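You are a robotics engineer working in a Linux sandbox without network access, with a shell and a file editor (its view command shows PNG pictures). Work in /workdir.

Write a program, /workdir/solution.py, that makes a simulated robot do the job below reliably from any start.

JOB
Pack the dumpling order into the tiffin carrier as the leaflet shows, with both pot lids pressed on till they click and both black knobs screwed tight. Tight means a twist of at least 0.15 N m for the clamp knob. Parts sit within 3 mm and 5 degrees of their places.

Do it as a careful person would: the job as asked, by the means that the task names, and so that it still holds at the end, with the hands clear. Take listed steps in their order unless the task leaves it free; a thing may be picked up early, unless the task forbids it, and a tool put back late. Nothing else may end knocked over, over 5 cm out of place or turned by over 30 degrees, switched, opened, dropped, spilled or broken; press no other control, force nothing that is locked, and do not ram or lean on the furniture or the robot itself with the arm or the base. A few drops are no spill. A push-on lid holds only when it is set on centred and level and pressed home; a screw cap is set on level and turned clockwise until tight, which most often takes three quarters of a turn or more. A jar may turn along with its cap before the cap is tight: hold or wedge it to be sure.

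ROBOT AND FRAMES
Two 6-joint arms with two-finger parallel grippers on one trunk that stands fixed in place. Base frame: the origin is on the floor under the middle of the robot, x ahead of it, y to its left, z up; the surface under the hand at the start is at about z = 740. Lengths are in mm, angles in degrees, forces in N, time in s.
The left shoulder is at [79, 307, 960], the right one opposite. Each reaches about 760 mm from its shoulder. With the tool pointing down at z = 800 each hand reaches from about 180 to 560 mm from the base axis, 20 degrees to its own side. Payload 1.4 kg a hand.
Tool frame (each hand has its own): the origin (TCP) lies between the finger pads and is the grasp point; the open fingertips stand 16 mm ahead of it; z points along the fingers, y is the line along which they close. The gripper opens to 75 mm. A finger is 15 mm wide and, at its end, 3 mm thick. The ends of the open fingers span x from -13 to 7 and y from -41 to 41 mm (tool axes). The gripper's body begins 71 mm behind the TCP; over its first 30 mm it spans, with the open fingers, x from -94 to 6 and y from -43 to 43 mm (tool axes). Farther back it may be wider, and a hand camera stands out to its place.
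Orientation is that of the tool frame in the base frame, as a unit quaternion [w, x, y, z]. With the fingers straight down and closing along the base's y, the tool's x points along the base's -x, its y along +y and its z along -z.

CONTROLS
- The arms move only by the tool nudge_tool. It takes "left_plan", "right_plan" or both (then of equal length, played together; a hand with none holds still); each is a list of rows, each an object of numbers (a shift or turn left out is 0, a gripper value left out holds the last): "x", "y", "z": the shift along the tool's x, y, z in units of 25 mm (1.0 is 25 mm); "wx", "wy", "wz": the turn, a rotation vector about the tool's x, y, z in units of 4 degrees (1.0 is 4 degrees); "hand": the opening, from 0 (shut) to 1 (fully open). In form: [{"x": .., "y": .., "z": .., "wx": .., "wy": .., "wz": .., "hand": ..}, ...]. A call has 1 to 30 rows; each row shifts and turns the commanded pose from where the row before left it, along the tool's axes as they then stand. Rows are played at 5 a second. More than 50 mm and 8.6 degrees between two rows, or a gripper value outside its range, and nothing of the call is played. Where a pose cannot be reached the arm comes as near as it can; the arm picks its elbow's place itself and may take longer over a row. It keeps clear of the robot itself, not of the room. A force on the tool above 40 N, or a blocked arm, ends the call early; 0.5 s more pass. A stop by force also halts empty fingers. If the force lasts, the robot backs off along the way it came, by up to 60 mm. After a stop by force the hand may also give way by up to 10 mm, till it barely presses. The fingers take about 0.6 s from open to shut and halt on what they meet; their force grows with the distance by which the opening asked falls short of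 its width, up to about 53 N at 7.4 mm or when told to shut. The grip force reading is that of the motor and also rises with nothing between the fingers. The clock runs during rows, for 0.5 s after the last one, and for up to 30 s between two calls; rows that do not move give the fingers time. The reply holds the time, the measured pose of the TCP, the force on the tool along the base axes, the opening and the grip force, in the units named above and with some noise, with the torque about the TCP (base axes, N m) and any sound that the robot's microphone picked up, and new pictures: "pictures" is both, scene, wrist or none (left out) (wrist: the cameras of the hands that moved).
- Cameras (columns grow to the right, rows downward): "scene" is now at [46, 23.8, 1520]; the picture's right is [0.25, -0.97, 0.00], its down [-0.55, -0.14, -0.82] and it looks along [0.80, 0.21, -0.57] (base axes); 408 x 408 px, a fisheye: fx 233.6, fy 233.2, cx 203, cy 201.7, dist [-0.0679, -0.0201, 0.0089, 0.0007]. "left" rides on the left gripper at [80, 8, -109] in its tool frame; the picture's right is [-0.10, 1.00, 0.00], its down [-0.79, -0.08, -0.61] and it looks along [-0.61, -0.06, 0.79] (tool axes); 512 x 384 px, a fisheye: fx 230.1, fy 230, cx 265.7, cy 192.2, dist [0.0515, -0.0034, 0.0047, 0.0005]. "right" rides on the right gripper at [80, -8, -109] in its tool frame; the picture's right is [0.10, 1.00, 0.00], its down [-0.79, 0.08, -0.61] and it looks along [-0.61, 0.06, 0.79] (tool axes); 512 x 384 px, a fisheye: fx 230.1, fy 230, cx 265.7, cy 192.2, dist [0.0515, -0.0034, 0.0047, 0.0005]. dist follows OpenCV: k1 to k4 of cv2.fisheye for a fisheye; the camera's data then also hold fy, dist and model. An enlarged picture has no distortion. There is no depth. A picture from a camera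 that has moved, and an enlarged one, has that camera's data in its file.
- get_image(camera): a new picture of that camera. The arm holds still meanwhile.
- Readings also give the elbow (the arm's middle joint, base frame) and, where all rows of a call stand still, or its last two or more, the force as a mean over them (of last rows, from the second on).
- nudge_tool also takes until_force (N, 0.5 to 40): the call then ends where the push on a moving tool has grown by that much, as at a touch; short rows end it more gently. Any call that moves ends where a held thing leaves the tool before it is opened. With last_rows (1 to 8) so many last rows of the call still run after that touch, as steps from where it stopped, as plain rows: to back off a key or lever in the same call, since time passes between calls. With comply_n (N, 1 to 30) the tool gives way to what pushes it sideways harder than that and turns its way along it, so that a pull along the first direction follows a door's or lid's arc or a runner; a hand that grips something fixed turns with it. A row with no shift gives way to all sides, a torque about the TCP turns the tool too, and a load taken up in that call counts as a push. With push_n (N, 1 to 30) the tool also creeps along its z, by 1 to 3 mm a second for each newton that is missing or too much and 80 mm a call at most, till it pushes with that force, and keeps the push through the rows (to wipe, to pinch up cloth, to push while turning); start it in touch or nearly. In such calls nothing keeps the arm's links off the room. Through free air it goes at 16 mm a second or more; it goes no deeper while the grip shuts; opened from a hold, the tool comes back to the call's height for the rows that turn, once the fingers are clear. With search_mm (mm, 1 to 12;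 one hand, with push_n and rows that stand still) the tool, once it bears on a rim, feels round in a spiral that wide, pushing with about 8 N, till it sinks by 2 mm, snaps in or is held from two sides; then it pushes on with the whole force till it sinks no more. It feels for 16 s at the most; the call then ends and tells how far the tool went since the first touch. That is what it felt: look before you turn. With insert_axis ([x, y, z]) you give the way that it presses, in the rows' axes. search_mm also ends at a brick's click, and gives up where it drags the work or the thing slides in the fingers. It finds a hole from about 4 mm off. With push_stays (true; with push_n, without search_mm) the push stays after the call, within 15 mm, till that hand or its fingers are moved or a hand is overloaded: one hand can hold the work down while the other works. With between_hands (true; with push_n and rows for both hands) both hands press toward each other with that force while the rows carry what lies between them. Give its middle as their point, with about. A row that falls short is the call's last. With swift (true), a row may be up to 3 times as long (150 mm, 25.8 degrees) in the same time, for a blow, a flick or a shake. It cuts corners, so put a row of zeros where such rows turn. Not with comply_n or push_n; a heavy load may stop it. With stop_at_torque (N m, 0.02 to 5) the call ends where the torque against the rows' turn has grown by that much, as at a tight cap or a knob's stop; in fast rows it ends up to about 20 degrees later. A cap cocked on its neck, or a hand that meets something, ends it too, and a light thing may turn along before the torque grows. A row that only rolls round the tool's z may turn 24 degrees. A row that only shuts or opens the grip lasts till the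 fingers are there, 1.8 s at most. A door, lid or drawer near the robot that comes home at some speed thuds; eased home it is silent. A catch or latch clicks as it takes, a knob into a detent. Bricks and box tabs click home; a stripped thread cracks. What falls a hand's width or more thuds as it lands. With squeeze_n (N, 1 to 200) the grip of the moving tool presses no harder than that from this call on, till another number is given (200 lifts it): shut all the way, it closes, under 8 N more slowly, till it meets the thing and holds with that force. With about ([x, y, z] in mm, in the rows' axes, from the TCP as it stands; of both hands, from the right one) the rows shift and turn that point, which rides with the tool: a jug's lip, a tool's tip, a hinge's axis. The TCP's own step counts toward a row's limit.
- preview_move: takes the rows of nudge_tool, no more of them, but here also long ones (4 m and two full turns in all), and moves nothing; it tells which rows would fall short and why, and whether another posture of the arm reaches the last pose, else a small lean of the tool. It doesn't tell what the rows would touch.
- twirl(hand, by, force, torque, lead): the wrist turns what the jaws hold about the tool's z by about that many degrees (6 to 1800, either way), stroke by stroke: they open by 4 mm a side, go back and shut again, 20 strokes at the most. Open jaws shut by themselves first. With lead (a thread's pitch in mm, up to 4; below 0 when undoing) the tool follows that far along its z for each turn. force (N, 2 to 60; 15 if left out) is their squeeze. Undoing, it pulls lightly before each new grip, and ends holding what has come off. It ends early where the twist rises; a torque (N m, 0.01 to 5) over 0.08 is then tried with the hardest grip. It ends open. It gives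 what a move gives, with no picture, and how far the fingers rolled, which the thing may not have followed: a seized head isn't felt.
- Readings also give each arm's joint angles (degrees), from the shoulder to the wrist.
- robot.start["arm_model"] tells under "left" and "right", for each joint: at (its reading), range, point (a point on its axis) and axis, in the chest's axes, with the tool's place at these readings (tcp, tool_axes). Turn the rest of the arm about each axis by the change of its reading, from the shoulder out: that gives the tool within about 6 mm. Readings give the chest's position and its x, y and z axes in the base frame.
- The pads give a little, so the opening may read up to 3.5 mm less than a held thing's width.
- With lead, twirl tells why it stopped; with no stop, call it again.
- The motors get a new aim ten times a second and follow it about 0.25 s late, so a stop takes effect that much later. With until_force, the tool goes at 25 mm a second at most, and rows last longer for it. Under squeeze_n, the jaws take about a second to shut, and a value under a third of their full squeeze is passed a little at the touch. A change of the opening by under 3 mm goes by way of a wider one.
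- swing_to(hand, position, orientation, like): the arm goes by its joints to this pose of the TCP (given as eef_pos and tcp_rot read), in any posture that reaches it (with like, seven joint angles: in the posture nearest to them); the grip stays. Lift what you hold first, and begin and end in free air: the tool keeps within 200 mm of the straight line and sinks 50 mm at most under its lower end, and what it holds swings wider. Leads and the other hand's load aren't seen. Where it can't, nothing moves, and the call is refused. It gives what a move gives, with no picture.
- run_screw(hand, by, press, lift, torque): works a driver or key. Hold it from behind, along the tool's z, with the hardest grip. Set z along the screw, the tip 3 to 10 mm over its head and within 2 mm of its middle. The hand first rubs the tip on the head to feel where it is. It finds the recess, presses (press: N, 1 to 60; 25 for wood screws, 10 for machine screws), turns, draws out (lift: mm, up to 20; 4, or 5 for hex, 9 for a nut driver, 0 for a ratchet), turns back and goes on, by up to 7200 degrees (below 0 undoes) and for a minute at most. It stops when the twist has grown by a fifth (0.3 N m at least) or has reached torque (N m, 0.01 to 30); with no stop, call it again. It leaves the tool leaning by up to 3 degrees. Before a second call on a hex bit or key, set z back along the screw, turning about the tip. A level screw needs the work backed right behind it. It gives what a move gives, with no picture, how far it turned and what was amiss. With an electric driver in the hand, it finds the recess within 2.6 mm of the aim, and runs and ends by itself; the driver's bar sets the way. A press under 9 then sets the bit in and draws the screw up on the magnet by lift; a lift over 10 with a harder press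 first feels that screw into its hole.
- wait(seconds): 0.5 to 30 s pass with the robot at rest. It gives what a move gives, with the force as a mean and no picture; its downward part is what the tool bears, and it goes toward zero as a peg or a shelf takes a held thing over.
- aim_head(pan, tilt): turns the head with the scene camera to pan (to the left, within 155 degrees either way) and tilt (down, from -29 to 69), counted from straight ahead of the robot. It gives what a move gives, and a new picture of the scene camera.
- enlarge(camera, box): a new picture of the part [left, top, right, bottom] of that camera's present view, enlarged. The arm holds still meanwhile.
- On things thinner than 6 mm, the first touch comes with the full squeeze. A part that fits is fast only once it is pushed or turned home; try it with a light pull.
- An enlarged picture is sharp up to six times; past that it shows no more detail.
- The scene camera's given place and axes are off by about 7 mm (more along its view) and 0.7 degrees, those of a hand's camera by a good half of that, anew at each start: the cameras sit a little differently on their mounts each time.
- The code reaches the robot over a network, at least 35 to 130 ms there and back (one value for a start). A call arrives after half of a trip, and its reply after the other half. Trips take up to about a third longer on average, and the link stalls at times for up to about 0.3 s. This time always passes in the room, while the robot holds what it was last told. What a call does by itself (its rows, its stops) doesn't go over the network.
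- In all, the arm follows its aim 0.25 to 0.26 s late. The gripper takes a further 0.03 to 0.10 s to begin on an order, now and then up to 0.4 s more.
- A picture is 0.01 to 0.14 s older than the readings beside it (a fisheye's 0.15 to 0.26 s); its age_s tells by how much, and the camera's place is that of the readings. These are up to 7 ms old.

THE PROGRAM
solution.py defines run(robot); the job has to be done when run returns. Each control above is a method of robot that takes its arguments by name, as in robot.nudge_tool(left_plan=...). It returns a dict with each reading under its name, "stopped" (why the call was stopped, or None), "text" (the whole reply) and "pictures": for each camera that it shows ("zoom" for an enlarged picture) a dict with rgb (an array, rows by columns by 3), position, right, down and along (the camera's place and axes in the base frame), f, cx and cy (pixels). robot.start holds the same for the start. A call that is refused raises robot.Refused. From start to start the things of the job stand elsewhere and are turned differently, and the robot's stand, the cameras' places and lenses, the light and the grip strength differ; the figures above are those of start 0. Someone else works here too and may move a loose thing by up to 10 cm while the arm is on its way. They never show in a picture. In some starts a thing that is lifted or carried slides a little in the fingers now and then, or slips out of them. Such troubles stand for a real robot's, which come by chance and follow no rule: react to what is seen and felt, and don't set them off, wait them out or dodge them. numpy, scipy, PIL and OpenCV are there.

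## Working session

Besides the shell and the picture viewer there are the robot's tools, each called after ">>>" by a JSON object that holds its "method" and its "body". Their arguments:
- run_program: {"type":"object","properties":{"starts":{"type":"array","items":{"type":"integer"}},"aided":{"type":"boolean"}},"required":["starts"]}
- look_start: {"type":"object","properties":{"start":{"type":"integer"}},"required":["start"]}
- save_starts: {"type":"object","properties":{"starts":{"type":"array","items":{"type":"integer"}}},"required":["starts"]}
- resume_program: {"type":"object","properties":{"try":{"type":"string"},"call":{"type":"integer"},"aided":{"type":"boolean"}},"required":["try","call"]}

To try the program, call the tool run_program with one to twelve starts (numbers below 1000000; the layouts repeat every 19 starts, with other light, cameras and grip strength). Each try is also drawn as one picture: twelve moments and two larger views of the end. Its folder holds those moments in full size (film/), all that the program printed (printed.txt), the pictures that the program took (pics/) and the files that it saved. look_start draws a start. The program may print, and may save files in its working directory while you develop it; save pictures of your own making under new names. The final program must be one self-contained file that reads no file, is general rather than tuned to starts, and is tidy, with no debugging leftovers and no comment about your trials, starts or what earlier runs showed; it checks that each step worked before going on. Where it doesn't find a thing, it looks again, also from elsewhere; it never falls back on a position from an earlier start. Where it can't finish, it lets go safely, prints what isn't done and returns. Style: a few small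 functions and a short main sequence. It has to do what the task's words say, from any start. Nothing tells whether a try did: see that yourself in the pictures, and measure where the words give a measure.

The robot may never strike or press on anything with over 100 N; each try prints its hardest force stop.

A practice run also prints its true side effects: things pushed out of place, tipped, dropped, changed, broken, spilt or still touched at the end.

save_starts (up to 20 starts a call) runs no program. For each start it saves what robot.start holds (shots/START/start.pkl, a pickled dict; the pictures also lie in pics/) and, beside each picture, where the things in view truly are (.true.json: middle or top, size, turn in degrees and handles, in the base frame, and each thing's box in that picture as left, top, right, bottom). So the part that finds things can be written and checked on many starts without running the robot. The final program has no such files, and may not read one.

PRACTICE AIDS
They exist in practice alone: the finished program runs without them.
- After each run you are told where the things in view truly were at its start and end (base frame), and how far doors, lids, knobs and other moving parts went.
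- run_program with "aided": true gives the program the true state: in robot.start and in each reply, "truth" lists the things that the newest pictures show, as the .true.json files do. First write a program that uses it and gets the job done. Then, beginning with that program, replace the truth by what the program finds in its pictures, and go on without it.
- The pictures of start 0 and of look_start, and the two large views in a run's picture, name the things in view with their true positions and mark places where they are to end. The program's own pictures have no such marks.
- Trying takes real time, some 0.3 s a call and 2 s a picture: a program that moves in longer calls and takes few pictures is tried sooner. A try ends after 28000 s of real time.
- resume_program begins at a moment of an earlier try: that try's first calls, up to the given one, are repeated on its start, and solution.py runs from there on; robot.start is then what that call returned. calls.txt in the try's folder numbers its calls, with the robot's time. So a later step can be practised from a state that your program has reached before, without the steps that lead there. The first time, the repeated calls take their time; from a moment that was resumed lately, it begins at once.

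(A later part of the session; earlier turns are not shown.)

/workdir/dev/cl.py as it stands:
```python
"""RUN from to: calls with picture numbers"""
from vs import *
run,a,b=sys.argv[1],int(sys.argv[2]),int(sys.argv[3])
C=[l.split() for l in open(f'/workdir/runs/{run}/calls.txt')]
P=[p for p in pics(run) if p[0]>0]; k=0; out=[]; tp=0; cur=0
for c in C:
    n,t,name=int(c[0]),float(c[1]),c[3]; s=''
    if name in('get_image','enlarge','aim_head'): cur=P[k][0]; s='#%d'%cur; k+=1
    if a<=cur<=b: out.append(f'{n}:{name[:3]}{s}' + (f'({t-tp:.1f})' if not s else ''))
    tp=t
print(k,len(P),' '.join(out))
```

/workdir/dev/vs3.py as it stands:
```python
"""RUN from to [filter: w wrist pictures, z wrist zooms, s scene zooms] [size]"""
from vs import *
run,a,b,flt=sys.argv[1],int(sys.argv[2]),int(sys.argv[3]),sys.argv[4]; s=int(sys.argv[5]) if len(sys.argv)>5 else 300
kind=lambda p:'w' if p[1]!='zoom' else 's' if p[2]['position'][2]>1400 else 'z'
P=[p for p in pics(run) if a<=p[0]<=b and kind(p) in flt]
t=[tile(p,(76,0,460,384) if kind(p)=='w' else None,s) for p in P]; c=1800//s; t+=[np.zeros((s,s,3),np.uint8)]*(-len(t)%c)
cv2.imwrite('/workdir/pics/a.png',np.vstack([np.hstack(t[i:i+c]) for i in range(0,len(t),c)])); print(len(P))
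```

```bash
cd /workdir; cat src/b_shapes.py | sed -n 1,251p | grep -n -i -A14 "def parcel_shape"; grep -n "parcel" src/b_shapes.py src/d_survey.py src/c_vision.py; cat src/c_vision.py; cat src/d_survey.py
```

```text
137:def parcel_shape(width=27.7, roll=0, rest=0.0):
138-    """A parcel, squeezed to this width; or rolled about its length, with its middle so high over the table."""
139-    layers = [(64, 22, 3, 0), (67.4, 27, 3, 4), (67, 27.7, 3, 8), (62, 26.5, 3, 12), (51, 20.6, 3, 14.5)]
140-    coarse, fine = (np.vstack([outline(*layer, steps=steps) for layer in layers]) * (1, width / 27.7, 1) for steps in (2, 3))
141-    T = pose(rest * UP, rot(roll, 0, 0)) @ pose(-7.5 * UP * bool(roll))
142-    return Shape(360 if roll % 180 else 180).block(apply(T, coarse)).contour(apply(T, fine), "greenish")
143-
144-
145-def round_shape(look, *profile, sunk=0.0):
146-    """A turned part; sunk lowers its block's top below a ring that is seen there."""
147-    points = turned(*profile)
148-    shape = Shape(0).contour(points, look)
149-    return shape.block(np.minimum(points, (99, 99, profile[-1][1] - sunk))[::3])
150-
151-
src/b_shapes.py:137:def parcel_shape(width=27.7, roll=0, rest=0.0):
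src/b_shapes.py:138:    """A parcel, squeezed to this width; or rolled about its length, with its middle so high over the table."""
src/b_shapes.py:154:    "red tin": tin_shape("red"), "cover": cover_shape(), "handle": handle_shape(), "parcel": parcel_shape(),
src/b_shapes.py:155:    "tipped parcel": parcel_shape(roll=90, rest=14), "upturned parcel": parcel_shape(roll=180, rest=9),
src/d_survey.py:6:       "parcel": (6, "leaf", 67, 27, (3, 13)), "pot": (2, "sauce", 33, 33, (21, 21)),
src/d_survey.py:10:       "tipped parcel": (0, "leaf", 67, 16, (3, 25)), "upturned parcel": (0, "leaf", 67, 27, (3, 13))}
# ---------------------------------------------------------------- matching shapes with pictures

SWELL = 0.3     # how much bigger or smaller than its shape a thing may look, all round


def camera_pose(picture):
    return pose(picture["position"], Rotation.from_matrix(
        np.c_[picture["right"], picture["down"], picture["along"]]).as_matrix())


def has_hue(hsv, look):
    """0 to 1: how well colours agree with a hue of HUES."""
    centre, width, saturation = HUES[look]
    return np.clip(1.5 - abs(wrap(hsv[..., 0] - centre)) / width, 0, 1) * np.clip(
        (hsv[..., 1] / saturation - .7) / .6, 0, 1)


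class View:
    """A picture, white-balanced and scaled to its grey, and the camera that took it."""

    def __init__(self, picture, camera):
        self.camera, self.dist = camera, picture.get("dist")
        self.f = np.array([picture["f"], picture.get("fy", picture["f"])])
        self.centre = np.array([picture["cx"], picture["cy"]])
        rgb = cv2.GaussianBlur(picture["rgb"].astype(np.float32), (0, 0), .7)
        some = rgb[::4, ::4].reshape(-1, 3)
        greys = some[(np.ptp(some, axis=1) < .2 * some.max(1)) & (some.max(1) > 70)]
        self.grey = np.float32(np.median(greys, 0) if len(greys) > 200 else 120)
        self.rgb = rgb / self.grey
        self.size = np.array(rgb.shape[1::-1])

    def pixels(self, points):
        x, y, z = np.moveaxis(apply(inv(self.camera.T), points), -1, 0)
        scale = 1 / np.maximum(z, 1e-3)
        if self.dist is not None:
            r = np.hypot(x, y) + 1e-9
            t = np.arctan2(r, z)
            scale = t * np.polyval([*self.dist[::-1], 1], t * t) / r
        return np.stack([x * scale, y * scale], -1) * self.f + self.centre

    def shows(self, points, border=4):
        uv = self.pixels(points)
        ahead = unit(apply(inv(self.camera.T), points))[..., 2] > .5
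        return ahead & (uv > border).all(-1) & (uv < self.size - border).all(-1)

    def colours(self, uv):
        uv = uv.astype(np.float32)
        return cv2.remap(self.rgb, uv[..., 0], uv[..., 1], cv2.INTER_LINEAR, borderMode=cv2.BORDER_REPLICATE)

    def edges(self, thing, others):
        """The thing's visible edge samples: points and outward normals (in its own frame), and looks."""
        e, eye = thing.shape.edges, apply(inv(thing.T), self.camera.at)
        sight = unit(eye - e[:, :3])
        facing1, facing2 = (sight * e[:, 6:9]).sum(1), (sight * e[:, 9:12]).sum(1)
        keep = np.where(e[:, 13] > 0, facing1 > .15, facing1 * facing2 < 0)
        e, sight = e[keep], sight[keep]
        normals = unit(np.cross(e[:, 3:6], sight))
        normals *= np.sign((normals * (e[:, 9:12] + e[:, 6:9] * (1 - e[:, 13:14]))).sum(1))[:, None]
        points = e[:, :3] + e[:, 12:13] * normals
        world = apply(thing.T, points)
        keep = self.shows(world)
        for other in others:
            if keep.any() and other.may_hide(thing, self.camera.at):
                keep[keep] = ~other.hides(world[keep], self.camera.at, -1.2 if other is thing else other.margin)
        return points[keep], normals[keep], e[keep, 14].astype(int)

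    def match(self, points, normals, looks, reach):
        """Seeks each edge within reach (mm) along its normal: its offset in mm, its clarity, and px per mm."""
        uv = self.pixels(points)
        along = np.cross(normals, unit(points - self.camera.at))
        tangent, step = unit(self.pixels(points + along) - uv), self.pixels(points + normals) - uv
        across = tangent[:, ::-1] * (1, -1)
        scale = (step * across).sum(1)
        across, scale = across * np.sign(scale)[:, None], abs(scale)
        reach = np.clip(reach * scale, 1.5, 60)
        half = int(reach.max()) + 4
        offsets = np.arange(-half, half + 1.0)
        line = uv[:, None] + offsets[None, :, None] * across[:, None]
        rgb = sum(self.colours(line + k * tangent[:, None]) for k in (-1.2, 0, 1.2)) / 3
        fall = (rgb[:, 1:-3] - rgb[:, 3:-1]) / (.25 + 1.25 * rgb[:, 2:-2].max(-1, keepdims=True))
        score, hsv = norm(fall, axis=-1) / 1.73, cv2.cvtColor(rgb, cv2.COLOR_RGB2HSV)
        for index in np.unique(looks):
            rows, look = looks == index, LOOKS[index]
            if look in HUES:
                hue = has_hue(hsv[rows], look)
                score[rows] *= 2 * np.clip(hue[:, :-4] - hue[:, 4:], 0, .5)
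            elif look != "any":
                brighter = hsv[rows, 1:-3, 2] > hsv[rows, 3:-1, 2]
                score[rows] *= brighter == (look == "light")
        offsets = offsets[2:-2]
        peaks = (score[:, 1:-1] >= score[:, :-2]) & (score[:, 1:-1] > score[:, 2:])
        near = np.exp(-(offsets[1:-1] / reach[:, None]) ** 2) * (abs(offsets[1:-1]) <= reach[:, None])
        rated = np.sqrt(np.minimum(score[:, 1:-1], .25)) * peaks * near
        rows, best = np.arange(len(uv)), rated.argmax(1) + 1
        a, b, c = score[rows, best - 1], score[rows, best], score[rows, best + 1]
        offset = offsets[best] + np.clip((a - c) / np.minimum(2 * (a - 2 * b + c), -1e-9), -.5, .5)
        return offset / scale, np.clip(b / .03 - .7, 0, 1) * (rated.max(1) > 0), scale


def compare(edges, nodes, reach):
    """A row for each edge sample: its offset, clarity and noise, and how each node's motion would move it."""
    rows = {}
    for view, thing, points, normals, looks in edges:
        points, normals = apply(thing.T, points), normals @ thing.T[:3, :3].T
        offset, clarity, scale = view.match(points, normals, looks, reach)
        slopes = np.zeros((len(points), len(nodes), 6))
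        for k, node in enumerate(nodes):
            if sign := thing.rides_on(node) - view.camera.rides_on(node):
                axes = sign * node.T[:3, :3]
                slopes[:, k] = np.c_[normals @ axes, np.radians(np.cross(points - node.at, normals)) @ axes]
        rows.setdefault(thing, []).append(
            np.c_[offset, clarity, np.hypot(.35 / scale, .2), slopes.reshape(len(points), -1)])
    return {thing: np.vstack(parts) for thing, parts in rows.items()}


def fit(views, things, others, free, reach=6.0):
    """Moves the free things, hands and cameras till the things' edges agree with the views.

    free maps each to how far it may be off along and about its own x, y and z. others may hide edges.
    Returns for each thing the share of its visible edges that were found, and their number.
    """
    nodes = list(free)
    prior = np.concatenate([1 / np.maximum(free[node], 1e-3) ** 2 for node in nodes] or [[]])
    moved, drift = np.zeros(len(prior)), np.inf
    for _ in range(14):
        if drift > 2:
            edges = [(view, thing, *view.edges(thing, others)) for view in views for thing in things
                     if view.shows(apply(thing.T, thing.shape.corners[::7]), -30).any()]
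            edges, drift = [entry for entry in edges if len(entry[2]) > 2], 0
        rows = compare(edges, nodes, reach)
        if not rows or not nodes:
            break
        table = np.vstack(list(rows.values()))
        offset, clarity, noise = table[:, :3].T
        J = np.c_[table[:, 3:], block_diag(*(np.ones((len(r), 1)) for r in rows.values()))]
        stiffness = np.diag(np.r_[prior, [SWELL ** -2] * len(rows)])
        pull, step = np.r_[prior * moved, [0] * len(rows)], np.zeros(J.shape[1])
        for spread in reach * np.array([.7, .5, .35, .25, .2]):
            weight = .2 * clarity / noise ** 2 / (1 + ((offset - J @ step) / np.hypot(noise, spread)) ** 2) ** 2
            step = np.linalg.solve(J.T * weight @ J + stiffness, J.T @ (weight * offset) - pull)
        step = step[:len(prior)]
        for node, (shift, turn) in zip(nodes, step.reshape(-1, 2, 3)):
            node.local = node.local @ pose(shift, rot(turn))
        travel = np.percentile(abs(table[:, 3:] @ step), 95)
        moved, drift = moved + step, drift + travel
        if travel < .15 * reach:
            if reach <= 1.2:
                break
            reach = max(reach * .45, 1.2)
    found = {thing: (r[:, 1] * (abs(r[:, 0]) < 2 * r[:, 2] + .2)) for thing, r in rows.items()}
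    return {thing: (found[thing].mean(), len(found[thing])) if thing in found else (0, 0) for thing in things}


def agreement(shares):
    """The share of all edges that were found; each thing counts by the root of its number of edges."""
    share, seen = np.array(list(shares.values()) or [(0, 0)]).T
    return share @ np.sqrt(seen) / max(np.sqrt(seen).sum(), 1)


# ---------------------------------------------------------------- finding things on the table

# For each kind: how many there are; the look, length and width of the patch it makes, and the heights that this spans.
KIT = {"blue tin": (1, "blue", 166, 80, (0, 34)), "yellow tin": (1, "yellow", 166, 80, (0, 34)),
       "red tin": (1, "red", 166, 80, (0, 34)), "cover": (1, "cream", 166, 80, (3, 3)),
       "parcel": (6, "leaf", 67, 27, (3, 13)), "pot": (2, "sauce", 33, 33, (21, 21)),
       "dish": (1, "dish", 33, 33, (5, 20)), "lid": (2, "green", 45, 45, (1, 9)),
       "handle": (1, "wood", 68, 17, (36, 36)), "frame": (1, "plain", 200, 70, (4, 4)),
       "knob": (2, "dark", 25, 25, (4, 13)),
       "tipped parcel": (0, "leaf", 67, 16, (3, 25)), "upturned parcel": (0, "leaf", 67, 27, (3, 13))}
CELL, CORNER, CELLS = 2.0, np.array([220.0, -640.0]), (370, 710)     # the grid of the top view


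def level(shift, turn):
    """The freedom (see fit) of a thing that lies flat."""
    return np.array([shift, shift, 0, 0, 0, turn])


def patch(length, width, yaw, smear, size):
    """A template: a rounded rectangle, turned by yaw and drawn out along x as a height is in the top view."""
    rim = outline(length, width, width / 2 if length == width else width / 4, 0) @ rot(0, 0, yaw).T
    cells = np.vstack([rim + (s * smear / 2, 0, 0) for s in (-1, 1)])[:, 1::-1] / CELL + size // 2
    return cv2.fillConvexPoly(np.zeros((size, size), np.float32), cv2.convexHull(cells.round().astype(np.int32)), 1)


def strongest_line(image):
    """The nearly level line across the image where it rises most, as its row at each column."""
    rise = np.clip(ndimage.gaussian_filter1d(image, 1.5, axis=0, order=1), 0, .03)
    columns = np.arange(image.shape[1])
    lines = np.arange(20, len(image) - 20)[:, None, None] + np.outer(np.linspace(-.05, .05, 21), columns - columns.mean())
    totals = rise[lines.round().astype(int), columns].sum(-1)
    return lines[np.unravel_index(totals.argmax(), totals.shape)]


def mosaic(views, points):
    """The colours at the points, each from the view that has it farthest inside, all at one exposure."""
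    rgb, depth = np.zeros(points.shape, np.float32), np.zeros(points.shape[:2])
    for view in views:
        uv = view.pixels(points)
        colours, inside = view.colours(uv) * view.grey, np.minimum(uv, view.size - uv).min(-1) * view.shows(points, 0)
        both = (inside > 2) & (depth > 2)
        if both.sum() > 200:
            colours *= np.median((rgb[both] + 1) / (colours[both] + 1), 0)
        rgb[inside > depth], depth = colours[inside > depth], np.maximum(inside, depth)
    return rgb, depth > 0


def lighting(value, bare):
    """The smooth brightness of the bare table."""
    u, v = np.indices(CELLS) / 400
    terms = np.dstack([u ** i * v ** j for i in range(3) for j in range(5 - i)])
    A, b = terms[bare][::9], np.log(value[bare][::9] + .01)
    smooth = np.median(b)
    for spread in (.25, .15, .1, .06, .05, .05):
        weight = 1 / (1 + ((b - smooth) / spread) ** 2) ** 2
        factors = np.linalg.solve(A.T * weight @ A + np.eye(A.shape[1]) * .003, A.T @ (weight * b))
        smooth = A @ factors
    return np.exp(np.clip(terms @ factors, -.6, .6))


def cells_of(points):
    """The grid's cells under the points, as an index."""
    cells = np.clip(((points[..., :2] - CORNER) / CELL).round().astype(int), 0, np.subtract(CELLS, 1))
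    return cells[..., 0], cells[..., 1]


def distance_from(things, eye=np.array([0, 0, 1e7])):
    """For each cell, how far it is from those that the things hide from the eye."""
    mask = np.zeros(CELLS, np.uint8)
    mask[0, 0] = 1
    for thing in things:
        for points, *_ in thing.shape.blocks:
            rays = apply(thing.T, points) - eye
            cells = np.c_[cells_of(eye + rays * (TABLE - eye[2]) / rays[:, 2:])[::-1]]
            cv2.fillConvexPoly(mask, cv2.convexHull(cells.astype(np.int32)), 1)
    return CELL * cv2.distanceTransform(1 - mask, cv2.DIST_L2, 5)


class TopView:
    """One camera's views laid out on the table's plane, in units of the table's own grey."""

    def __init__(self, views, bounds=None):
        self.views, self.eye = views, views[0].camera.at
        self.xy = np.moveaxis(np.indices(CELLS), 0, -1) * CELL + CORNER
        rgb, seen = mosaic(views, np.dstack([self.xy, np.full(CELLS, TABLE)]))
        middle = seen & (self.xy[..., 0] > 450) & (self.xy[..., 0] < 720) & (abs(self.xy[..., 1]) < 450)
        self.hsv = cv2.cvtColor(rgb / np.median(rgb[middle if middle.sum() > 999 else seen], 0), cv2.COLOR_RGB2HSV)
        self.bounds = front, wall = bounds or (
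            CORNER[0] + CELL * strongest_line(-self.hsv[:150, 150:450, 1]).max() + 10,
            CORNER[1] + CELL * (500 + strongest_line(self.hsv[120:280, 500:, 2].T).min()))
        self.table = (self.xy[..., 0] > front - 5) & (self.xy[..., 1] < wall + 5) & seen
        self.hsv[..., 2] /= lighting(self.hsv[..., 2], self.table & (self.evidence("plain") > .9)
                                     & (self.hsv[..., 1] < .1) & (self.xy[..., 0] < front + 480))

    def evidence(self, look):
        _, saturation, value = np.moveaxis(self.hsv, -1, 0)
        if look == "dish":
            return np.maximum(self.evidence("navy"), self.evidence("red") * .7)
        if look == "dark":
            return np.clip((.75 - value) / .15, 0, 1) * (saturation < .25)
        if look == "cream":
            return has_hue(self.hsv, look) * (value > .85) * (saturation < .3)
        if look == "plain":
            return np.clip((.12 - ndimage.morphological_gradient(ndimage.gaussian_filter(value, .7), 3)) / .06, 0, 1)
        return has_hue(self.hsv, look)

    def candidates(self, kind, z, taken):
        """Poses, best first, at which a thing of this kind may stand at height z."""
        count, look, length, width, (low, high) = KIT[kind]
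        scale = (self.eye[2] - TABLE) / (self.eye[2] - z - (low + high) / 2)
        evidence = np.float32(self.evidence(look) * (self.table & ~taken))
        yaws, size = np.arange(0, 180 if length > width else 1, 5), int((length * scale + 80) / CELL) | 1
        scores, around = [], np.maximum(evidence, self.hsv[..., 2] > 1.4)
        for yaw in yaws:
            inner, outer = (patch(length * scale + rim, width * scale + rim, yaw, .8 * (high - low), size)
                            for rim in (0, 16))
            scores.append(cv2.filter2D(evidence, -1, inner / inner.sum())
                          - .6 * cv2.filter2D(around, -1, (outer - inner) / (outer - inner).sum()))
        best, yaw = np.max(scores, 0), yaws[np.argmax(scores, 0)]
        for _ in range(count + 5):
            cell = np.unravel_index(best.argmax(), CELLS)
            if best[cell] < .2:
                return
            yield flat(*(self.eye[:2] + (self.xy[cell] - self.eye[:2]) / scale), z, yaw[cell])
            best[norm(self.xy - self.xy[cell], axis=-1) < .45 * (width + length / 2)] = 0

    def find(self, kind, count, known, z=TABLE, among=False):
        """Up to count more things of this kind, beside (or among) the known ones, each checked against its edges."""
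        rated, taken = [], [thing for thing in known if not among or kind in thing.kind
                            and (thing.at[2] > z - 9 or not thing.parent)]
        for T in self.candidates(kind, z, distance_from(taken, self.eye) == 0) if count else ():
            thing = Thing(kind, T)
            freedom = level(10, 10 * bool(thing.shape.period))
            share, seen = fit(self.views, [thing], known + [thing], {thing: freedom}, 10)[thing]
            for _ in range(2 * (.2 < share < .7)):
                share, seen = fit(self.views, [thing], known + [thing], {thing: freedom}, 14)[thing]
            if share > .45 and seen > 12 and all(norm(thing.at - t.at) > 20 for _, t in rated):
                rated.append((share, thing))
            if sum(share > .7 for share, _ in rated) >= count:
                break
        return [thing for _, thing in sorted(rated, key=lambda pair: -pair[0])[:count]]

    def strangers(self, known):
        """The height of the wall and of whatever else is on the table, each as high as its patch allows."""
        odd = (abs(self.hsv[..., 2] - .95) > .33) | (self.hsv[..., 1] > .3) | (self.evidence("cream") > .9)
        odd = ndimage.binary_opening(odd & self.table & (distance_from(known, self.eye) > 10), np.ones((3, 3)))
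        labels, _ = ndimage.label(ndimage.binary_fill_holes(ndimage.binary_closing(odd, np.ones((9, 9)))))
        heights = np.where(self.xy[..., 1] > self.bounds[1], 1700, TABLE)
        for k, (rows, _) in enumerate(ndimage.find_objects(labels)):
            if (labels == k + 1).sum() > 100:
                heights[labels == k + 1] = TABLE + min(1.3 * CELL * (rows.stop - rows.start), 400)
        return heights
```

```bash
cd /workdir/dev; export OMP_NUM_THREADS=1 OPENBLAS_NUM_THREADS=1; python3 cl.py 039_start133 380 470 | cut -c1-2500; python3 vs3.py 039_start133 395 520 w 300; cat vs.py | head -30
```

```text
308 308 340:get#381 341:nud(2.7) 342:get#383 343:nud(2.2) 344:nud(1.0) 345:nud(2.1) 346:get#387 347:enl#388 348:enl#389 349:nud(6.8) 350:swi(0.9) 351:nud(5.4) 352:get#394 353:nud(2.1) 354:nud(1.8) 355:get#397 356:nud(2.0) 357:nud(2.0) 358:nud(1.9) 359:get#401 360:nud(7.3) 361:get#403 362:nud(2.6) 363:nud(1.8) 364:nud(1.8) 365:nud(1.8) 366:get#408 367:nud(2.1) 368:nud(1.8) 369:get#411 370:nud(1.8) 371:nud(1.3) 372:nud(2.2) 373:nud(2.5) 374:get#417 375:enl#418 376:enl#419 377:nud(6.8) 378:get#421 379:nud(1.9) 380:get#423 381:nud(1.8) 382:nud(3.9) 383:nud(1.8) 384:get#427 385:nud(2.9) 386:nud(1.8) 387:nud(1.0) 388:nud(5.5) 389:swi(0.8) 390:swi(0.8) 391:enl#435 392:enl#436 393:enl#437 394:enl#438 395:enl#439 396:enl#440 397:enl#441 398:enl#442 399:enl#443 400:enl#444 401:nud(12.4) 402:get#446 403:enl#447 404:nud(3.7) 405:nud(5.9) 406:swi(0.8) 407:swi(0.8) 408:enl#452 409:enl#453 410:enl#454 411:enl#455 412:enl#456 413:enl#457 414:enl#458 415:enl#459 416:enl#460 417:enl#461 418:nud(10.0) 419:get#464 420:get#465 421:nud(6.8) 422:get#467 423:get#468 424:nud(6.5) 425:get#470
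28
"""check sheet of pure runs: last wrist close-up of each packed thing, last scene close-up, last picture of each hand"""
import sys,glob,json,cv2,numpy as np,os
def pics(run):
    out=[]
    for f in glob.glob(f'/workdir/runs/{run}/pics/*.png'):
        n,name=os.path.basename(f)[:-4].split('_',1)
        try: j=json.load(open(f[:-4]+'.json'))
        except Exception: continue
        out.append((int(n),name,j,f))
    return sorted(out,key=lambda p:p[0])
def tile(p,crop=None,s=256):
    im=cv2.imread(p[3])
    if crop: im=im[crop[1]:crop[3],crop[0]:crop[2]]
    im=cv2.resize(im,(s,s),interpolation=cv2.INTER_AREA); im=np.uint8(np.clip(im*(235/np.percentile(im,99)),0,255))
    cv2.putText(im,str(p[0]),(3,14),0,.5,(0,255,255),1); return im
if __name__=='__main__':
    rows=[]
    for run in sys.argv[1:]:
        P=pics(run); sc=[p for p in P if p[1]=='zoom' and p[2]['position'][2]>1400]
        # scene close-ups just before each tier is covered: by the colour of the top tin
        def share(p,h0,h1):
            im=cv2.imread(p[3]); h,w=im.shape[:2]; hsv=cv2.cvtColor(im[h//4:3*h//4,w//6:5*w//6],cv2.COLOR_BGR2HSV)
            return (((hsv[...,0]-h0)%180<h1-h0)&(hsv[...,1]>90)&(hsv[...,2]>30)).mean()
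        # look_down: a hand picture, one wrist zoom and one scene zoom, with the camera looking steeply at the stack
        by={p[0]:p for p in P}; L=[]
        for p in sc:
            a,b,c=by.get(p[0]-1),by.get(p[0]-2),by.get(p[0]-3)
            if a and b and a[1]=='zoom' and a[2]['position'][2]<1400 and b[1] in('left','right'):
                L.append(a)
        def mm(a):
```

View /workdir/pics/a.png

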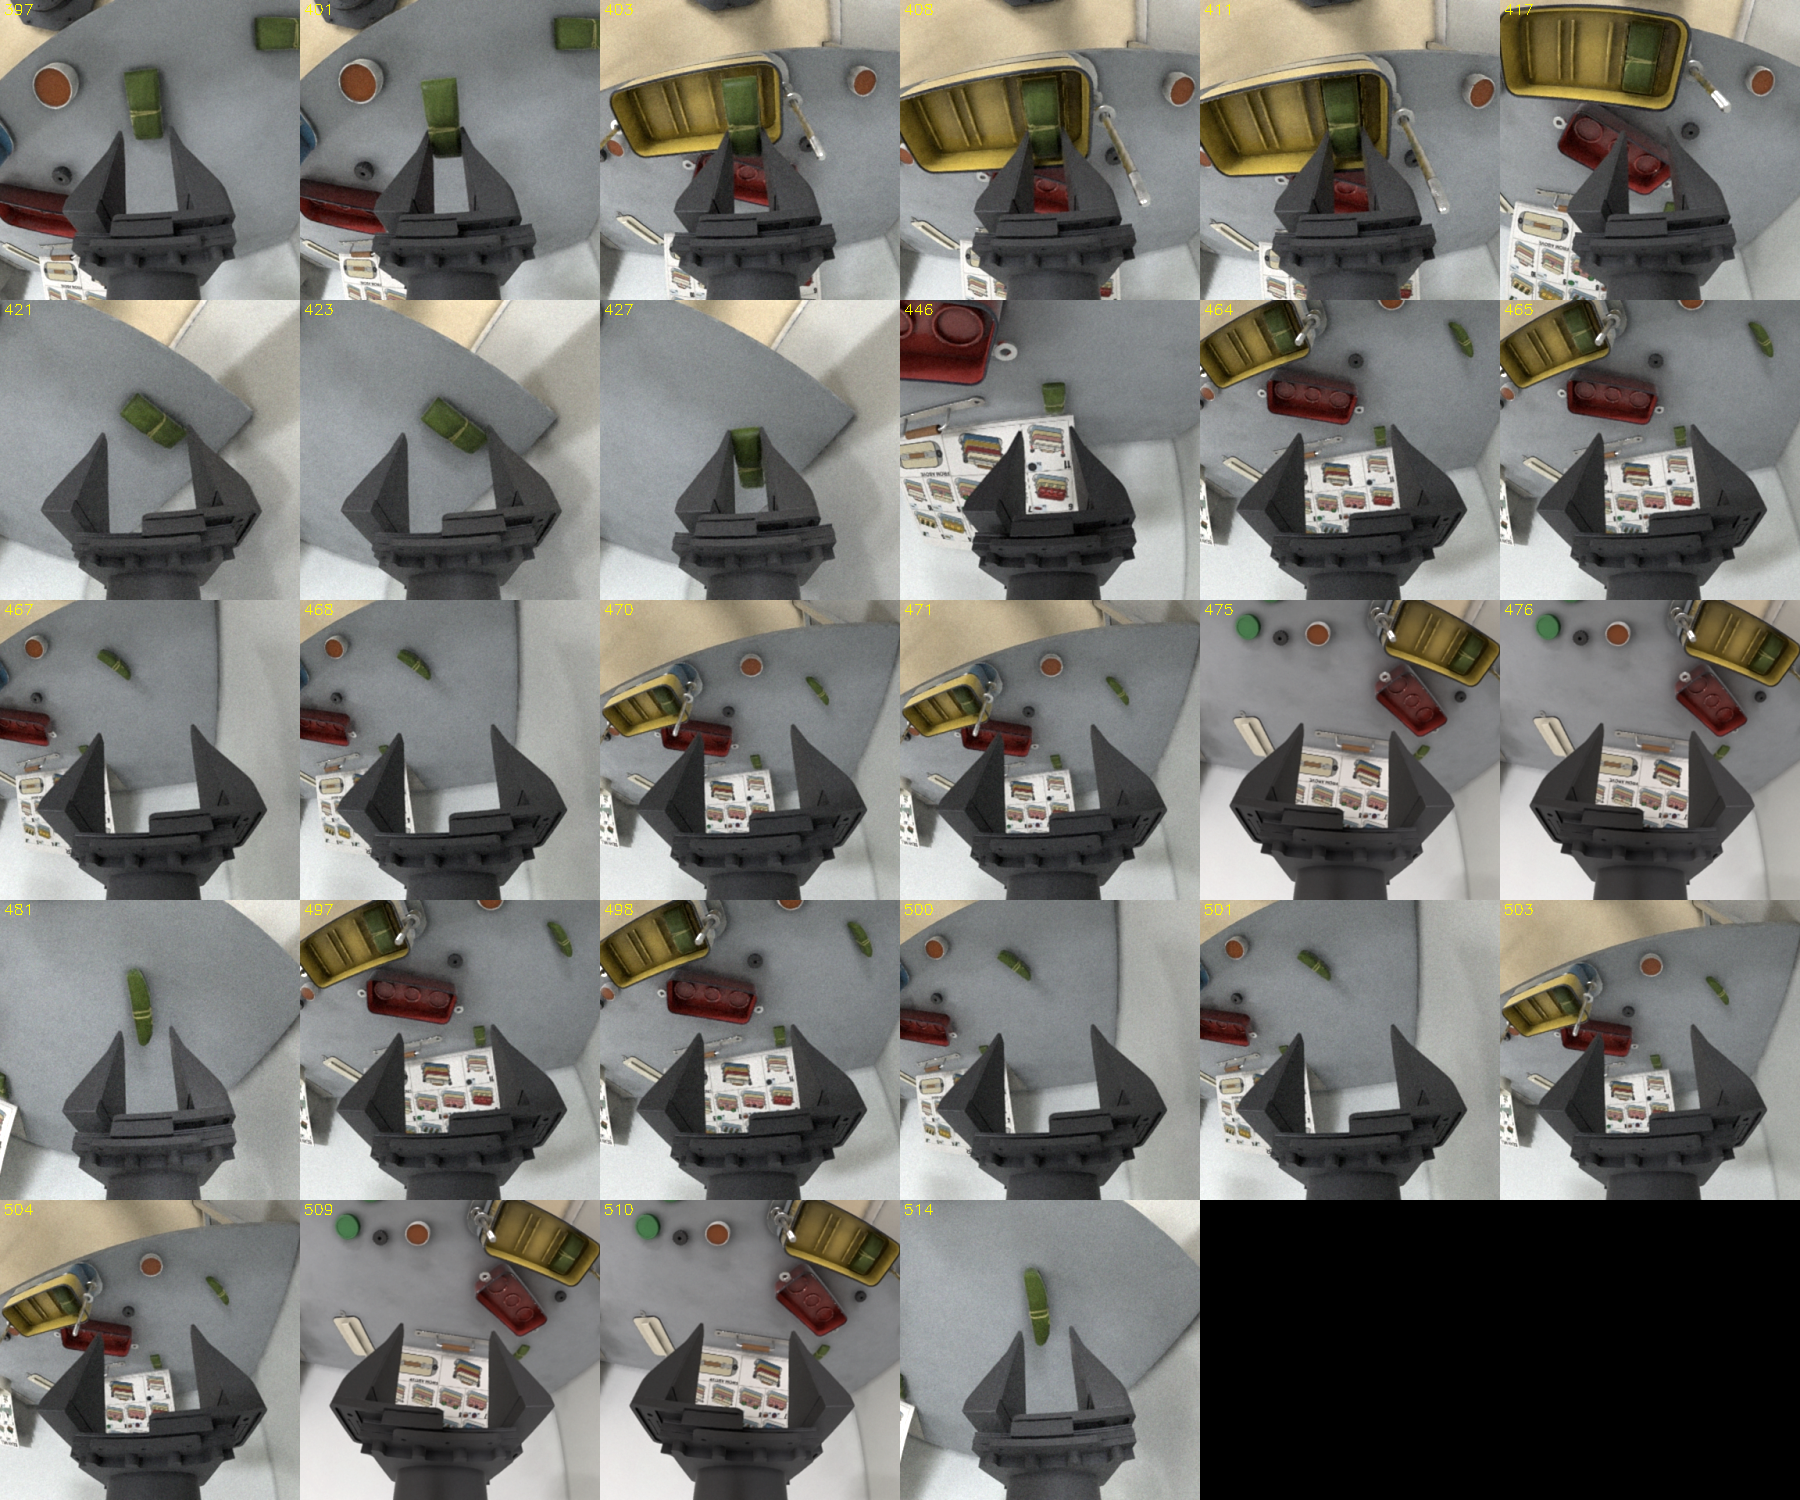

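```bash
cd /workdir/dev; python3 - <<'E'
import cv2,numpy as np
R='/workdir/runs/039_start133/pics/'
t=[cv2.resize(cv2.imread(R+n)[40:280,150:390],(600,600),interpolation=cv2.INTER_CUBIC) for n in ('423_left.png','427_left.png','481_left.png')]
cv2.imwrite('/workdir/pics/a.png',np.hstack(t))
E
cat /workdir/src/e_arm.py; cat xp.py
```

```text
# ---------------------------------------------------------------- an arm

SIDES = {"left": 1, "right": -1}
# Base, shoulder, elbow, wrist pitch, wrist yaw and roll: each joint's place on the link before it, and its axis.
JOINTS = [((60, 0, 960), 2), ((20, 0, 0), 1), ((0, 0, 264), 1), ((245, 0, 60), 1), ((74, 0, 0), 2), ((0, 0, 0), 0)]
LIMITS = np.array([(-100, 100), (-85, 115), (26, 170), (-86, 86), (-84, 84), (-114, 114)])
SLACK = np.array([.15, .45, .35, .25, .28, .18])    # degrees by which a joint trails its aim
UPPER_ARM, FOREARM, FOREARM_BEND = 264.0, np.hypot(245, 60), np.degrees(np.arctan2(60, 245))
WRIST_TO_TOOL = pose((166.3, 0, -44), rot(0, 90, 0))
# How far the readings may err: each joint, the pose of the arm's foot and that of the tool.
DOUBT = np.diag(np.r_[.5, 1, .5, 4, 1.5, 2, 9, 9, 9, .7, .7, .7, 2, 2, 2, .4, .4, .4] ** 2)


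class Setback(Exception):
    """Something is not as expected: look again and start the step afresh."""


def expect(condition, trouble):
    if not condition:
        raise Setback(trouble)


def links(side, q):
    """The poses of the forearm, the wrist and the tool at the joint angles (any number of them)."""
    poses = [flat(0, 300 * SIDES[side], 0)]
    for (place, axis), angle in zip(JOINTS, np.moveaxis(q - (0, 0, 90, 0, 0, 0), -1, 0)):
        poses.append(poses[-1] @ pose(place, rot(np.multiply.outer(angle, np.eye(3)[axis]))))
    return poses[3], poses[4], poses[6] @ WRIST_TO_TOOL


def inverse(side, T):
    """The joint angles for tool poses (any number of them); the elbow is straight where they are too far."""
    W = T @ inv(WRIST_TO_TOOL)
    x, y, z = np.moveaxis(W[..., :3, 3] - (60, 300 * SIDES[side], 960), -1, 0)
    base = np.arctan2(y, x)
    c, s = np.cos(base)[..., None], np.sin(base)[..., None]
    ahead, aside = c * W[..., 0, :3] + s * W[..., 1, :3], c * W[..., 1, :3] - s * W[..., 0, :3]
    pitch = np.arctan2(-W[..., 2, 0], ahead[..., 0])
    r, z = np.hypot(x, y) - 20 - 74 * np.cos(pitch), z + 74 * np.sin(pitch)
    bend = np.arccos(np.clip((r * r + z * z - UPPER_ARM ** 2 - FOREARM ** 2) / (2 * UPPER_ARM * FOREARM), -1, 1))
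    shoulder = np.arctan2(r, z) - np.arctan2(FOREARM * np.sin(bend), UPPER_ARM + FOREARM * np.cos(bend))
    elbow = bend + np.radians(FOREARM_BEND)
    return np.degrees(np.stack([base, shoulder, elbow, pitch - shoulder - elbow + np.pi / 2,
                                np.arcsin(np.clip(aside[..., 0], -1, 1)), np.arctan2(-aside[..., 2], aside[..., 1])], -1))


def within_limits(q, spare=0.0):
    """The nearest joint angles inside the limits; a hand that is too far is drawn in at the same height and pitch."""
    q = q + np.maximum(LIMITS[2, 0] - spare - q[..., 2:3], 0) * (0, -.5, 1, -.5, 0, 0)
    return np.clip(q, LIMITS[:, 0] - spare, LIMITS[:, 1] + spare)


def between(A, B, step=30.0, turn=6.0):
    """Poses from A (left out) to B in a straight line."""
    d = gap(A, B)
    count = int(max(norm(d[:3]) / step, norm(d[3:]) / turn)) + 1
    return [shifted(A, d[:3] * k / count, d[3:] * k / count) for k in range(1, count + 1)]


def sweep(start, end, step):
    """Joint angles from start (left out) to end, all joints at once."""
    return np.linspace(start, end, int((abs(end - start) * (1, 1, .8, .7, .7, .5)).max() / step) + 2)[1:]


class Arm:
    """Moves a hand to true poses. How the readings err is learnt from the hand's camera."""

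    def __init__(self, robot, side):
        self.robot, self.side = robot, side
        self.errors, self.doubt = np.zeros(18), DOUBT
        self.rest = (np.zeros(6), np.zeros(3))      # what the last look left unexplained, and where
        self.parts = [Thing(kind, np.eye(4)) for kind in ("forearm", "wrist", "hand")]
        for part, shape in zip(self.parts, (FOREARM_SHAPE, WRIST_SHAPE, None)):
            part.shape, part.margin = shape, 1.5
        self.hand, self.clicked = self.parts[2], False
        self.held = self.origin = None              # what it holds, and where that lay
        self.pads = Thing("pads", np.eye(4))        # carries the held thing, and shifts as that slides
        self.take(robot.start)
        self.command, self.target = self.read, self.q
        self.sense, self.bias = np.ones(6), np.zeros(6)     # each joint's last direction, and its sag
        self.camera = Thing("camera", inv(self.read) @ camera_pose(robot.start["pictures"][side]))
        self.camera.parent = self.pads.parent = self.hand
        self.whole = View(robot.start["pictures"][side], self.camera)
        usual = pose((450, 250 * SIDES[side], 800), DOWN)
        self.learn(inverse(side, usual), usual, (5, 5, 5, 99, 99, 99))

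    def take(self, reply):
        w, x, y, z = reply[self.side + "_tcp_rot"]
        self.read = pose(reply[self.side + "_eef_pos"], Rotation.from_quat([x, y, z, w]).as_matrix())
        self.q, self.width = inverse(self.side, self.read), reply[self.side + "_gripper_width"]
        self.twist, self.squeeze = reply[self.side + "_torque"][2], reply[self.side + "_gripper_force"]
        self.hand.shape = hand_shape(round(self.width))
        self.clicked |= "snap" in str(reply.get("heard"))
        if reply.get("stopped"):
            self.target, self.command = self.q, self.read
        for part, T in zip(self.parts, (*self.model(self.q)[:2], self.true(self.q))):
            part.T = T

    def model(self, q, errors=None):
        """Where the forearm, the wrist and the tool are at these readings of the joints."""
        e = self.errors if errors is None else errors
        forearm, wrist, tool = (pose(e[6:9], rot(e[9:12])) @ T for T in links(self.side, q + e[:6]))
        return forearm, wrist, tool @ pose(e[12:15], rot(e[15:]))

    def joints(self, T):
        """The readings of the joints that the model gives for tool poses."""
        e = self.errors
        return inverse(self.side, inv(pose(e[6:9], rot(e[9:12]))) @ T @ inv(pose(e[12:15], rot(e[15:])))) - e[:6]

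    def room(self, T):
        """How many degrees the joints stay inside their limits at tool poses; below 0 is out of reach."""
        q = self.joints(T)
        q[..., 2] += min(self.errors[2], 0)
        return np.minimum(q - LIMITS[:, 0], LIMITS[:, 1] - q).min(-1)

    def leftover(self, T):
        return self.rest[0] * np.exp(-(norm(T[:3, 3] - self.rest[1]) / 150) ** 2)

    def true(self, q):
        T = self.model(q)[2]
        return shifted(T, *np.split(self.leftover(T), 2))

    def aim(self, T):
        """The readings for a tool pose; past the wrist's limit the hand tilts about its fingertips."""
        T = shifted(T, *np.split(-self.leftover(T), 2))
        for _ in range(4):
            q = self.joints(T)
            T = shifted(T, 0, rot(0, 0, q[0]) @ (0, .6 * min(LIMITS[3, 1] + 1 - q[3], 0), 0))
        return q

    def slopes(self, q):
        T = self.model(q)[2]
        return np.array([gap(T, self.model(q, self.errors + d)[2]) for d in np.eye(18) * .01]).T / .01

    def uncertainty(self):
        """How far the hand may be off (see fit); less where it has just looked."""
        J = np.kron(np.eye(2), self.hand.T[:3, :3].T) @ self.slopes(self.q)
        play = min(1 + norm(self.hand.at - self.rest[1]) / 100, 2.5)
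        return np.hypot(np.sqrt(np.diag(J @ self.doubt @ J.T)), play * np.repeat([1, .25], 3))

    def learn(self, q, T, noise=(1.5, 1.5, 1.5, .35, .35, .35)):
        """Takes in that at the readings q the hand is truly at T."""
        J, before = self.slopes(q), self.errors
        gain = self.doubt @ J.T @ inv(J @ self.doubt @ J.T + np.diag(np.square(noise)))
        for _ in range(3):
            self.errors = before + gain @ (gap(self.model(q)[2], T) + J @ (self.errors - before))
        self.doubt = self.doubt - gain @ J @ self.doubt + 1e-4 * DOUBT
        self.rest = (gap(self.model(q)[2], T), T[:3, 3].copy())

    def commands(self, path):
        """The poses to command for joint angles, each joint led by as much as its friction holds it back."""
        aims, far = [], self.target
        for q in path:
            self.sense = np.where((q - far) * self.sense < -.1, -self.sense, self.sense)
            far = np.where((q - far) * self.sense > 0, q, far)
            aims.append(q + self.sense * SLACK + self.bias)
        self.target = path[-1]
        return links(self.side, within_limits(np.array(aims), 1.5))[2]

    def follow(self, path, opening=None):
        play({self: path}, opening)

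    def go(self, goal, step=20.0):
        """Goes to the goal in a straight line."""
        self.follow([self.aim(T) for T in between(self.true(self.target), goal, step, step / 4)])
        expect(self.miss(goal) < 35, "the %s hand is blocked" % self.side)

    def trim(self, share=.85):
        """Makes up for how far the arm is off its aim."""
        bias = self.bias + share * (self.target - self.q)
        self.bias = bias / max(abs(bias).max() / 4, 1)

    def miss(self, goal, spots=((0, 0, 0),)):
        """How far the spots (tool frame) are from where the goal has them; height counts less."""
        return norm((apply(goal, spots) - apply(self.hand.T, spots)) * (1, 1, .55), axis=1).max()

    def arrive(self, goal, tolerance, spots=((0, 0, 0),), tries=4):
        """Comes down to the goal again and again, always the same way, till it is met."""
        wanted = self.aim(goal)
        back = self.aim(shifted(goal, 5 * UP)) - wanted
        back += np.where(abs(back) > .15, np.sign(back), -self.sense) * .25
        for k in range(tries):
            self.follow([*sweep(self.target, wanted + back, 2), *(wanted + back * share for share in (1, .5, 0))])
            if self.miss(goal, spots) < tolerance or k == tries - 1:
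                return
            self.trim(.5 if k else .85)

    def reset(self):
        """Sets the commanded pose anew, as after a stop it is only roughly known."""
        x, y, z, w = Rotation.from_matrix(self.command[:3, :3]).as_quat().tolist()
        with contextlib.suppress(self.robot.Refused):
            self.take(self.robot.swing_to(hand=self.side, position=self.command[:3, 3].tolist(), orientation=[w, x, y, z]))
        self.bias = np.zeros(6)

    def grip(self, opening, force=200, rest=1):
        self.take(self.robot.nudge_tool(**{self.side + "_plan": [{"hand": opening / 75}] + [{}] * rest}, squeeze_n=force))
        return self.width

    def snap(self, around=None, size=60):
        """A view of the hand's camera: all of it, or enlarged to size (mm) round a point."""
        if around is None:
            return View(self.robot.get_image(camera=self.side)["pictures"][self.side], self.camera)
        return enlarged(self.robot, self.side, self.whole, around, size)


def play(paths, opening=None, **stop):
    """Takes each arm through its joint angles and lets it come to rest. Returns whether the stop asked for ended it."""
    commands = {arm: arm.commands(path) for arm, path in paths.items()}
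    stages = [{arm: arm.command for arm in paths}]
    for goals in zip(*commands.values()):
        lines = [between(stages[-1][arm], goal, 48, 8.4) for arm, goal in zip(paths, goals)]
        stages += [{arm: line[min(k, len(line) - 1)] for arm, line in zip(paths, lines)}
                   for k in range(max(map(len, lines)))]
    stages += stages[-1:] * 2
    for first in range(0, len(stages) - 1, 30):
        poses = {arm: [stage[arm] for stage in stages[first:first + 31]] for arm in paths}
        plans = {arm.side + "_plan": [row(A, B, opening) for A, B in zip(line, line[1:])] for arm, line in poses.items()}
        reply = next(iter(paths)).robot.nudge_tool(**plans, **stop)
        for arm, line in poses.items():
            arm.command = line[-1]
            arm.take(reply)
        if reply["stopped"]:
            expect(stop and "torque" in reply["stopped"], reply["stopped"])
            return True
    return False


def row(A, B, opening):
    step = inv(A) @ B
    values = dict(zip(("x", "y", "z", "wx", "wy", "wz"), np.r_[step[:3, 3] / 25, rotvec(step) / 4].round(5).tolist()))
    return values if opening is None else {**values, "hand": opening / 75}


def enlarged(robot, name, whole, around, size):
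    middle, half = whole.pixels(around), whole.f[0] * size / 2 / norm(around - whole.camera.at)
    half = min(max(half, whole.size[0] / 12), whole.size[1] / 2 - 1)
    middle = np.clip(middle, half, whole.size - half)
    area = [int(v) for v in (*(middle - half), *(middle + half))]
    return View(robot.enlarge(camera=name, box=area)["pictures"]["zoom"], whole.camera)


def tool(x,y,z,heading=0,tilt=0,roll=0):
    return pose((x,y,z),rot(0,0,heading)@rot(0,-tilt,0)@rot(0,0,roll)@DOWN)
fmt=lambda v:'['+' '.join('%.1f'%x for x in v)+']'
def dump(w,a,name):
    vs=[({**{k:x for k,x in v.picture.items() if k!='rgb'},'png':cv2.imencode('.png',v.picture['rgb'])[1]},v.camera.T,v.camera is w.head) for v in w.views if hasattr(v,'picture')]
    pickle.dump(dict(views=vs,things=[(t.kind,t.T,t is a.held,t.parent.kind if t.parent else None) for t in w.things],arms=[([p.T for p in b.parts],b.width,b is a) for b in w.arms]),open('%04d_%s.look'%(w.robot.n,name),'wb'))
def undump(f):
    d=pickle.load(open(f,'rb')); parts=[]; things=[]
    for Ts,width,me in d['arms']:
        ps=[Thing('part',T) for T in Ts]
        for p,sh in zip(ps,(FOREARM_SHAPE,WRIST_SHAPE,hand_shape(round(width)))): p.shape,p.margin=sh,1.5
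        parts+=ps
        if me: hand,wd=ps[2],width
    for k,T,held,par in d['things']:
        t=Thing(k,T,hand if held else None); t.held,t.par=held,par; things.append(t)
        if held and k=='parcel': t.shape=parcel_shape(wd+.5)
    views=[View({**p,'rgb':cv2.imdecode(p['png'],1)},Thing('camera',T,None if sc else hand)) for p,T,sc in d['views']]
    return views,things,things+parts,hand
def hook():
    v0=View.__init__
    def vi(s,p,c): v0(s,p,c); s.picture=p
    View.__init__=vi
    import inspect,traceback
    g=globals(); look0,arrive0,survey0=World.look,Arm.arrive,World.survey
    fit0=g['fit']; last=[]
    def fit1(views,*a,**k):
        if inspect.currentframe().f_back.f_code.co_name in('look','<listcomp>'): last[:]=views
        return fit0(views,*a,**k)
    g['fit']=fit1
    def look(w,a,free={},close=(),reach=6.):
        h=a.hand.T; old={t:t.local for t in list(free)+([a.pads] if a.held else [])}; sh=look0(w,a,free,close,reach); w.views=list(last)
        name='_'.join(f.function for f in inspect.stack(0)[2:0:-1])
        print('[%d] %s %.2f'%(w.robot.n,name,agreement(sh)),a.side[0],fmt(gap(h,a.hand.T)),*[f'| {t.kind} {sh[a.held if t is a.pads else t][0]:.2f} {fmt(gap(np.eye(4) if t is a.pads else T,t.local))}' for t,T in old.items()],
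              *['LOW %s %.2f/%d'%(t.kind,*v) for t,v in sh.items() if v[0]<.25 and v[1]>25],flush=True); shot(w,name); dump(w,a,name); return sh
    def arrive(a,G,tol,spots=((0,0,0),),tries=4):
        n=a.robot.n; arrive0(a,G,tol,spots,tries); print('    arrive %d miss %.1f'%(a.robot.n-n,a.miss(G,spots)),fmt(gap(G,a.hand.T)) if a.miss(G,spots)>tol else '')
    def survey(w):
        old={t:t.at for t in w.things}; survey0(w)
        print('[%d] survey'%w.robot.n,len(w.things),w.missing(),*(['new %s %s'%(t.kind,fmt([*t.at,yaw_of(t.T)])) for t in w.things if t not in old] if old else []),*['gone %s %s'%(t.kind,fmt(p)) for t,p in old.items() if t not in w.things],flush=True)
    fu0=World.follow_up
    def fu(w,t,v): p=t.at; fu0(w,t,v); print('   follow_up',t.kind,fmt(p),'->',fmt(t.at))
    World.look,Arm.arrive,World.survey,World.follow_up=look,arrive,survey,fu
    log=open('log.txt','w'); import builtins
    def pr(*a,**k):
        builtins.print(*a,file=log,flush=True)
        if str(a[0]).startswith(('Setback','Not ','t=','!')): builtins.print(*a)
    g['print']=pr
    def wrapf(name,before=None,after=None):
        f=g[name]
        @functools.wraps(f)
        def h(*a,**k):
            if before: before(*a,**k)
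            r=f(*a,**k)
            if after: after(*a,**k)
            return r
        g[name]=h
    def bp(w,step): print('== step',LEAFLET.index(step),step.kind,step.x,'[%d] t=%.0f'%(w.robot.n,w.robot.t),flush=True); checkpoint(w,'s%d_%d'%(LEAFLET.index(step),w.robot.n))
    wrapf('pack',bp); wrapf('tighten',bp)
    wrapf('fetch_frame',lambda w:checkpoint(w,'fetch_%d'%w.robot.n))
    wrapf('draw_frame',lambda w,f,p:(print('== draw',fmt([*f.at,yaw_of(f.T)]),'->',fmt(p[-1][:2,3])),checkpoint(w,'draw_%d'%w.robot.n)),lambda w,f,p:print('   frame',fmt([*f.at,yaw_of(f.T)])))
    wrapf('set_over',lambda w,a,t,h,p:print('-- over',t.kind,fmt(gap(p,t.local)),fmt(h[:3,3])))
    ld0=g['look_down']
    def ld1(w,a,t,p): r=ld0(w,a,t,p); print('   off %.1f'%r,fmt(gap(p,t.local)[[0,1,5]]),fmt([*t.at,yaw_of(t.T)])); return r
    g['look_down']=ld1
    fih0=World.find_in_hand
    def fih(w,a,v):
        s=a.pads.local; fih0(w,a,v)
        if a.pads.local is not s: print('   IN HAND',a.held.kind,fmt(gap(s,a.pads.local)))
    World.find_in_hand=fih
    ih=g['is_home']
    def ih2(w,a,t): r=ih(w,a,t); print('-- home',t.kind,r); return r
    g['is_home']=ih2
    wrapf('take_stock',lambda w:checkpoint(w,'stock_%d'%w.robot.n))
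    wrapf('pick_up',lambda w,a,t,gr:print('-- pick',t.kind,fmt([*t.at,yaw_of(t.T)]),a.side,'cost %.1f tilt %.0f'%(gr.cost,180-tilt_of(t.T@gr.pick)),fmt(gr.hold[:3,3]),flush=True),lambda w,a,t,gr:print('   width',a.width))
    def al(w,a,*_): g['_last']=a.held
    def lies(w,a,*_):
        t=_last; print('-- lies',t.kind,fmt([*t.local[:3,3],yaw_of(t.local)]),'world',fmt([*t.at,yaw_of(t.T)]),flush=True)
    for n in ('set_down','set_in','cap','thread'): wrapf(n,al,lies)
    def lg(w,a,holder,seat): state(a,'let go',holder)
    wrapf('let_go',lg)
    wrapf('rake',lambda w,t,a,tool,s:(print('-- rake',t.kind,fmt([*t.at,yaw_of(t.T)]),a.side,'tilt %.0f'%(180-tilt_of(tool)),fmt(s)),checkpoint(w,'rake_%d'%w.robot.n)))
    wrapf('bring_near',lambda w,t,go:print('-- near',t.kind))
    tk0=g['turn_knob']
    def tk(w,a,k,poses):
        n=w.robot.n; s=a.hand.at-poses[0][:3,3]; r=tk0(w,a,k,poses); print('   stroke',a.side[0],len(poses),fmt(s),'turns %.2f'%w.turns[k],r,'calls',w.robot.n-n,'M',a.twists[n-w.robot.n:-2][-6:],'t=%.0f'%w.robot.t); return r
    g['turn_knob']=tk
    t0=Arm.take
    def take(a,r): t0(a,r); a.reply=r; a.twists=getattr(a,'twists',[])[-60:]+[a.twist]
    Arm.take=take
    LEAFLET[:]=[s._replace(place=g[s.place.__name__]) if s.place else s for s in LEAFLET]
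def final(w):
    print('t=%.0f calls %d'%(w.robot.t,w.robot.n)); checkpoint(w,'end')
    for t in w.things:
        if t.parent or t.kind=='frame': print('  ',t.kind,fmt([*t.at,yaw_of(t.T)]),fmt([*t.local[:3,3],yaw_of(t.local)]))
ALL=np.array([5,5,5,5,5,5.])
def truth(r,*names):
    for t in r.get('truth') or []:
        if any(n in t['name'] for n in names): print('      T',t['name'],t['centre'],'size',t['size'],'yaw',t['yaw'],'tilt',t.get('tilt'),t.get('foot_top_z'))
def tsnap(w,a,*names): truth(w.robot.get_image(camera=a.side),*names)
def state(a,tag,holder=None):
    r=a.reply; t=a.held
    print('   ',tag,'[%d]'%a.robot.n,'hand',fmt(a.hand.at),'F',r[a.side+'_wrist_force'],'M',r[a.side+'_torque'],'w',a.width,*([fmt((inv(holder.T)@t.T)[:3,3]),'tilt %.1f'%tilt_of(t.T)] if t and holder else []))
```

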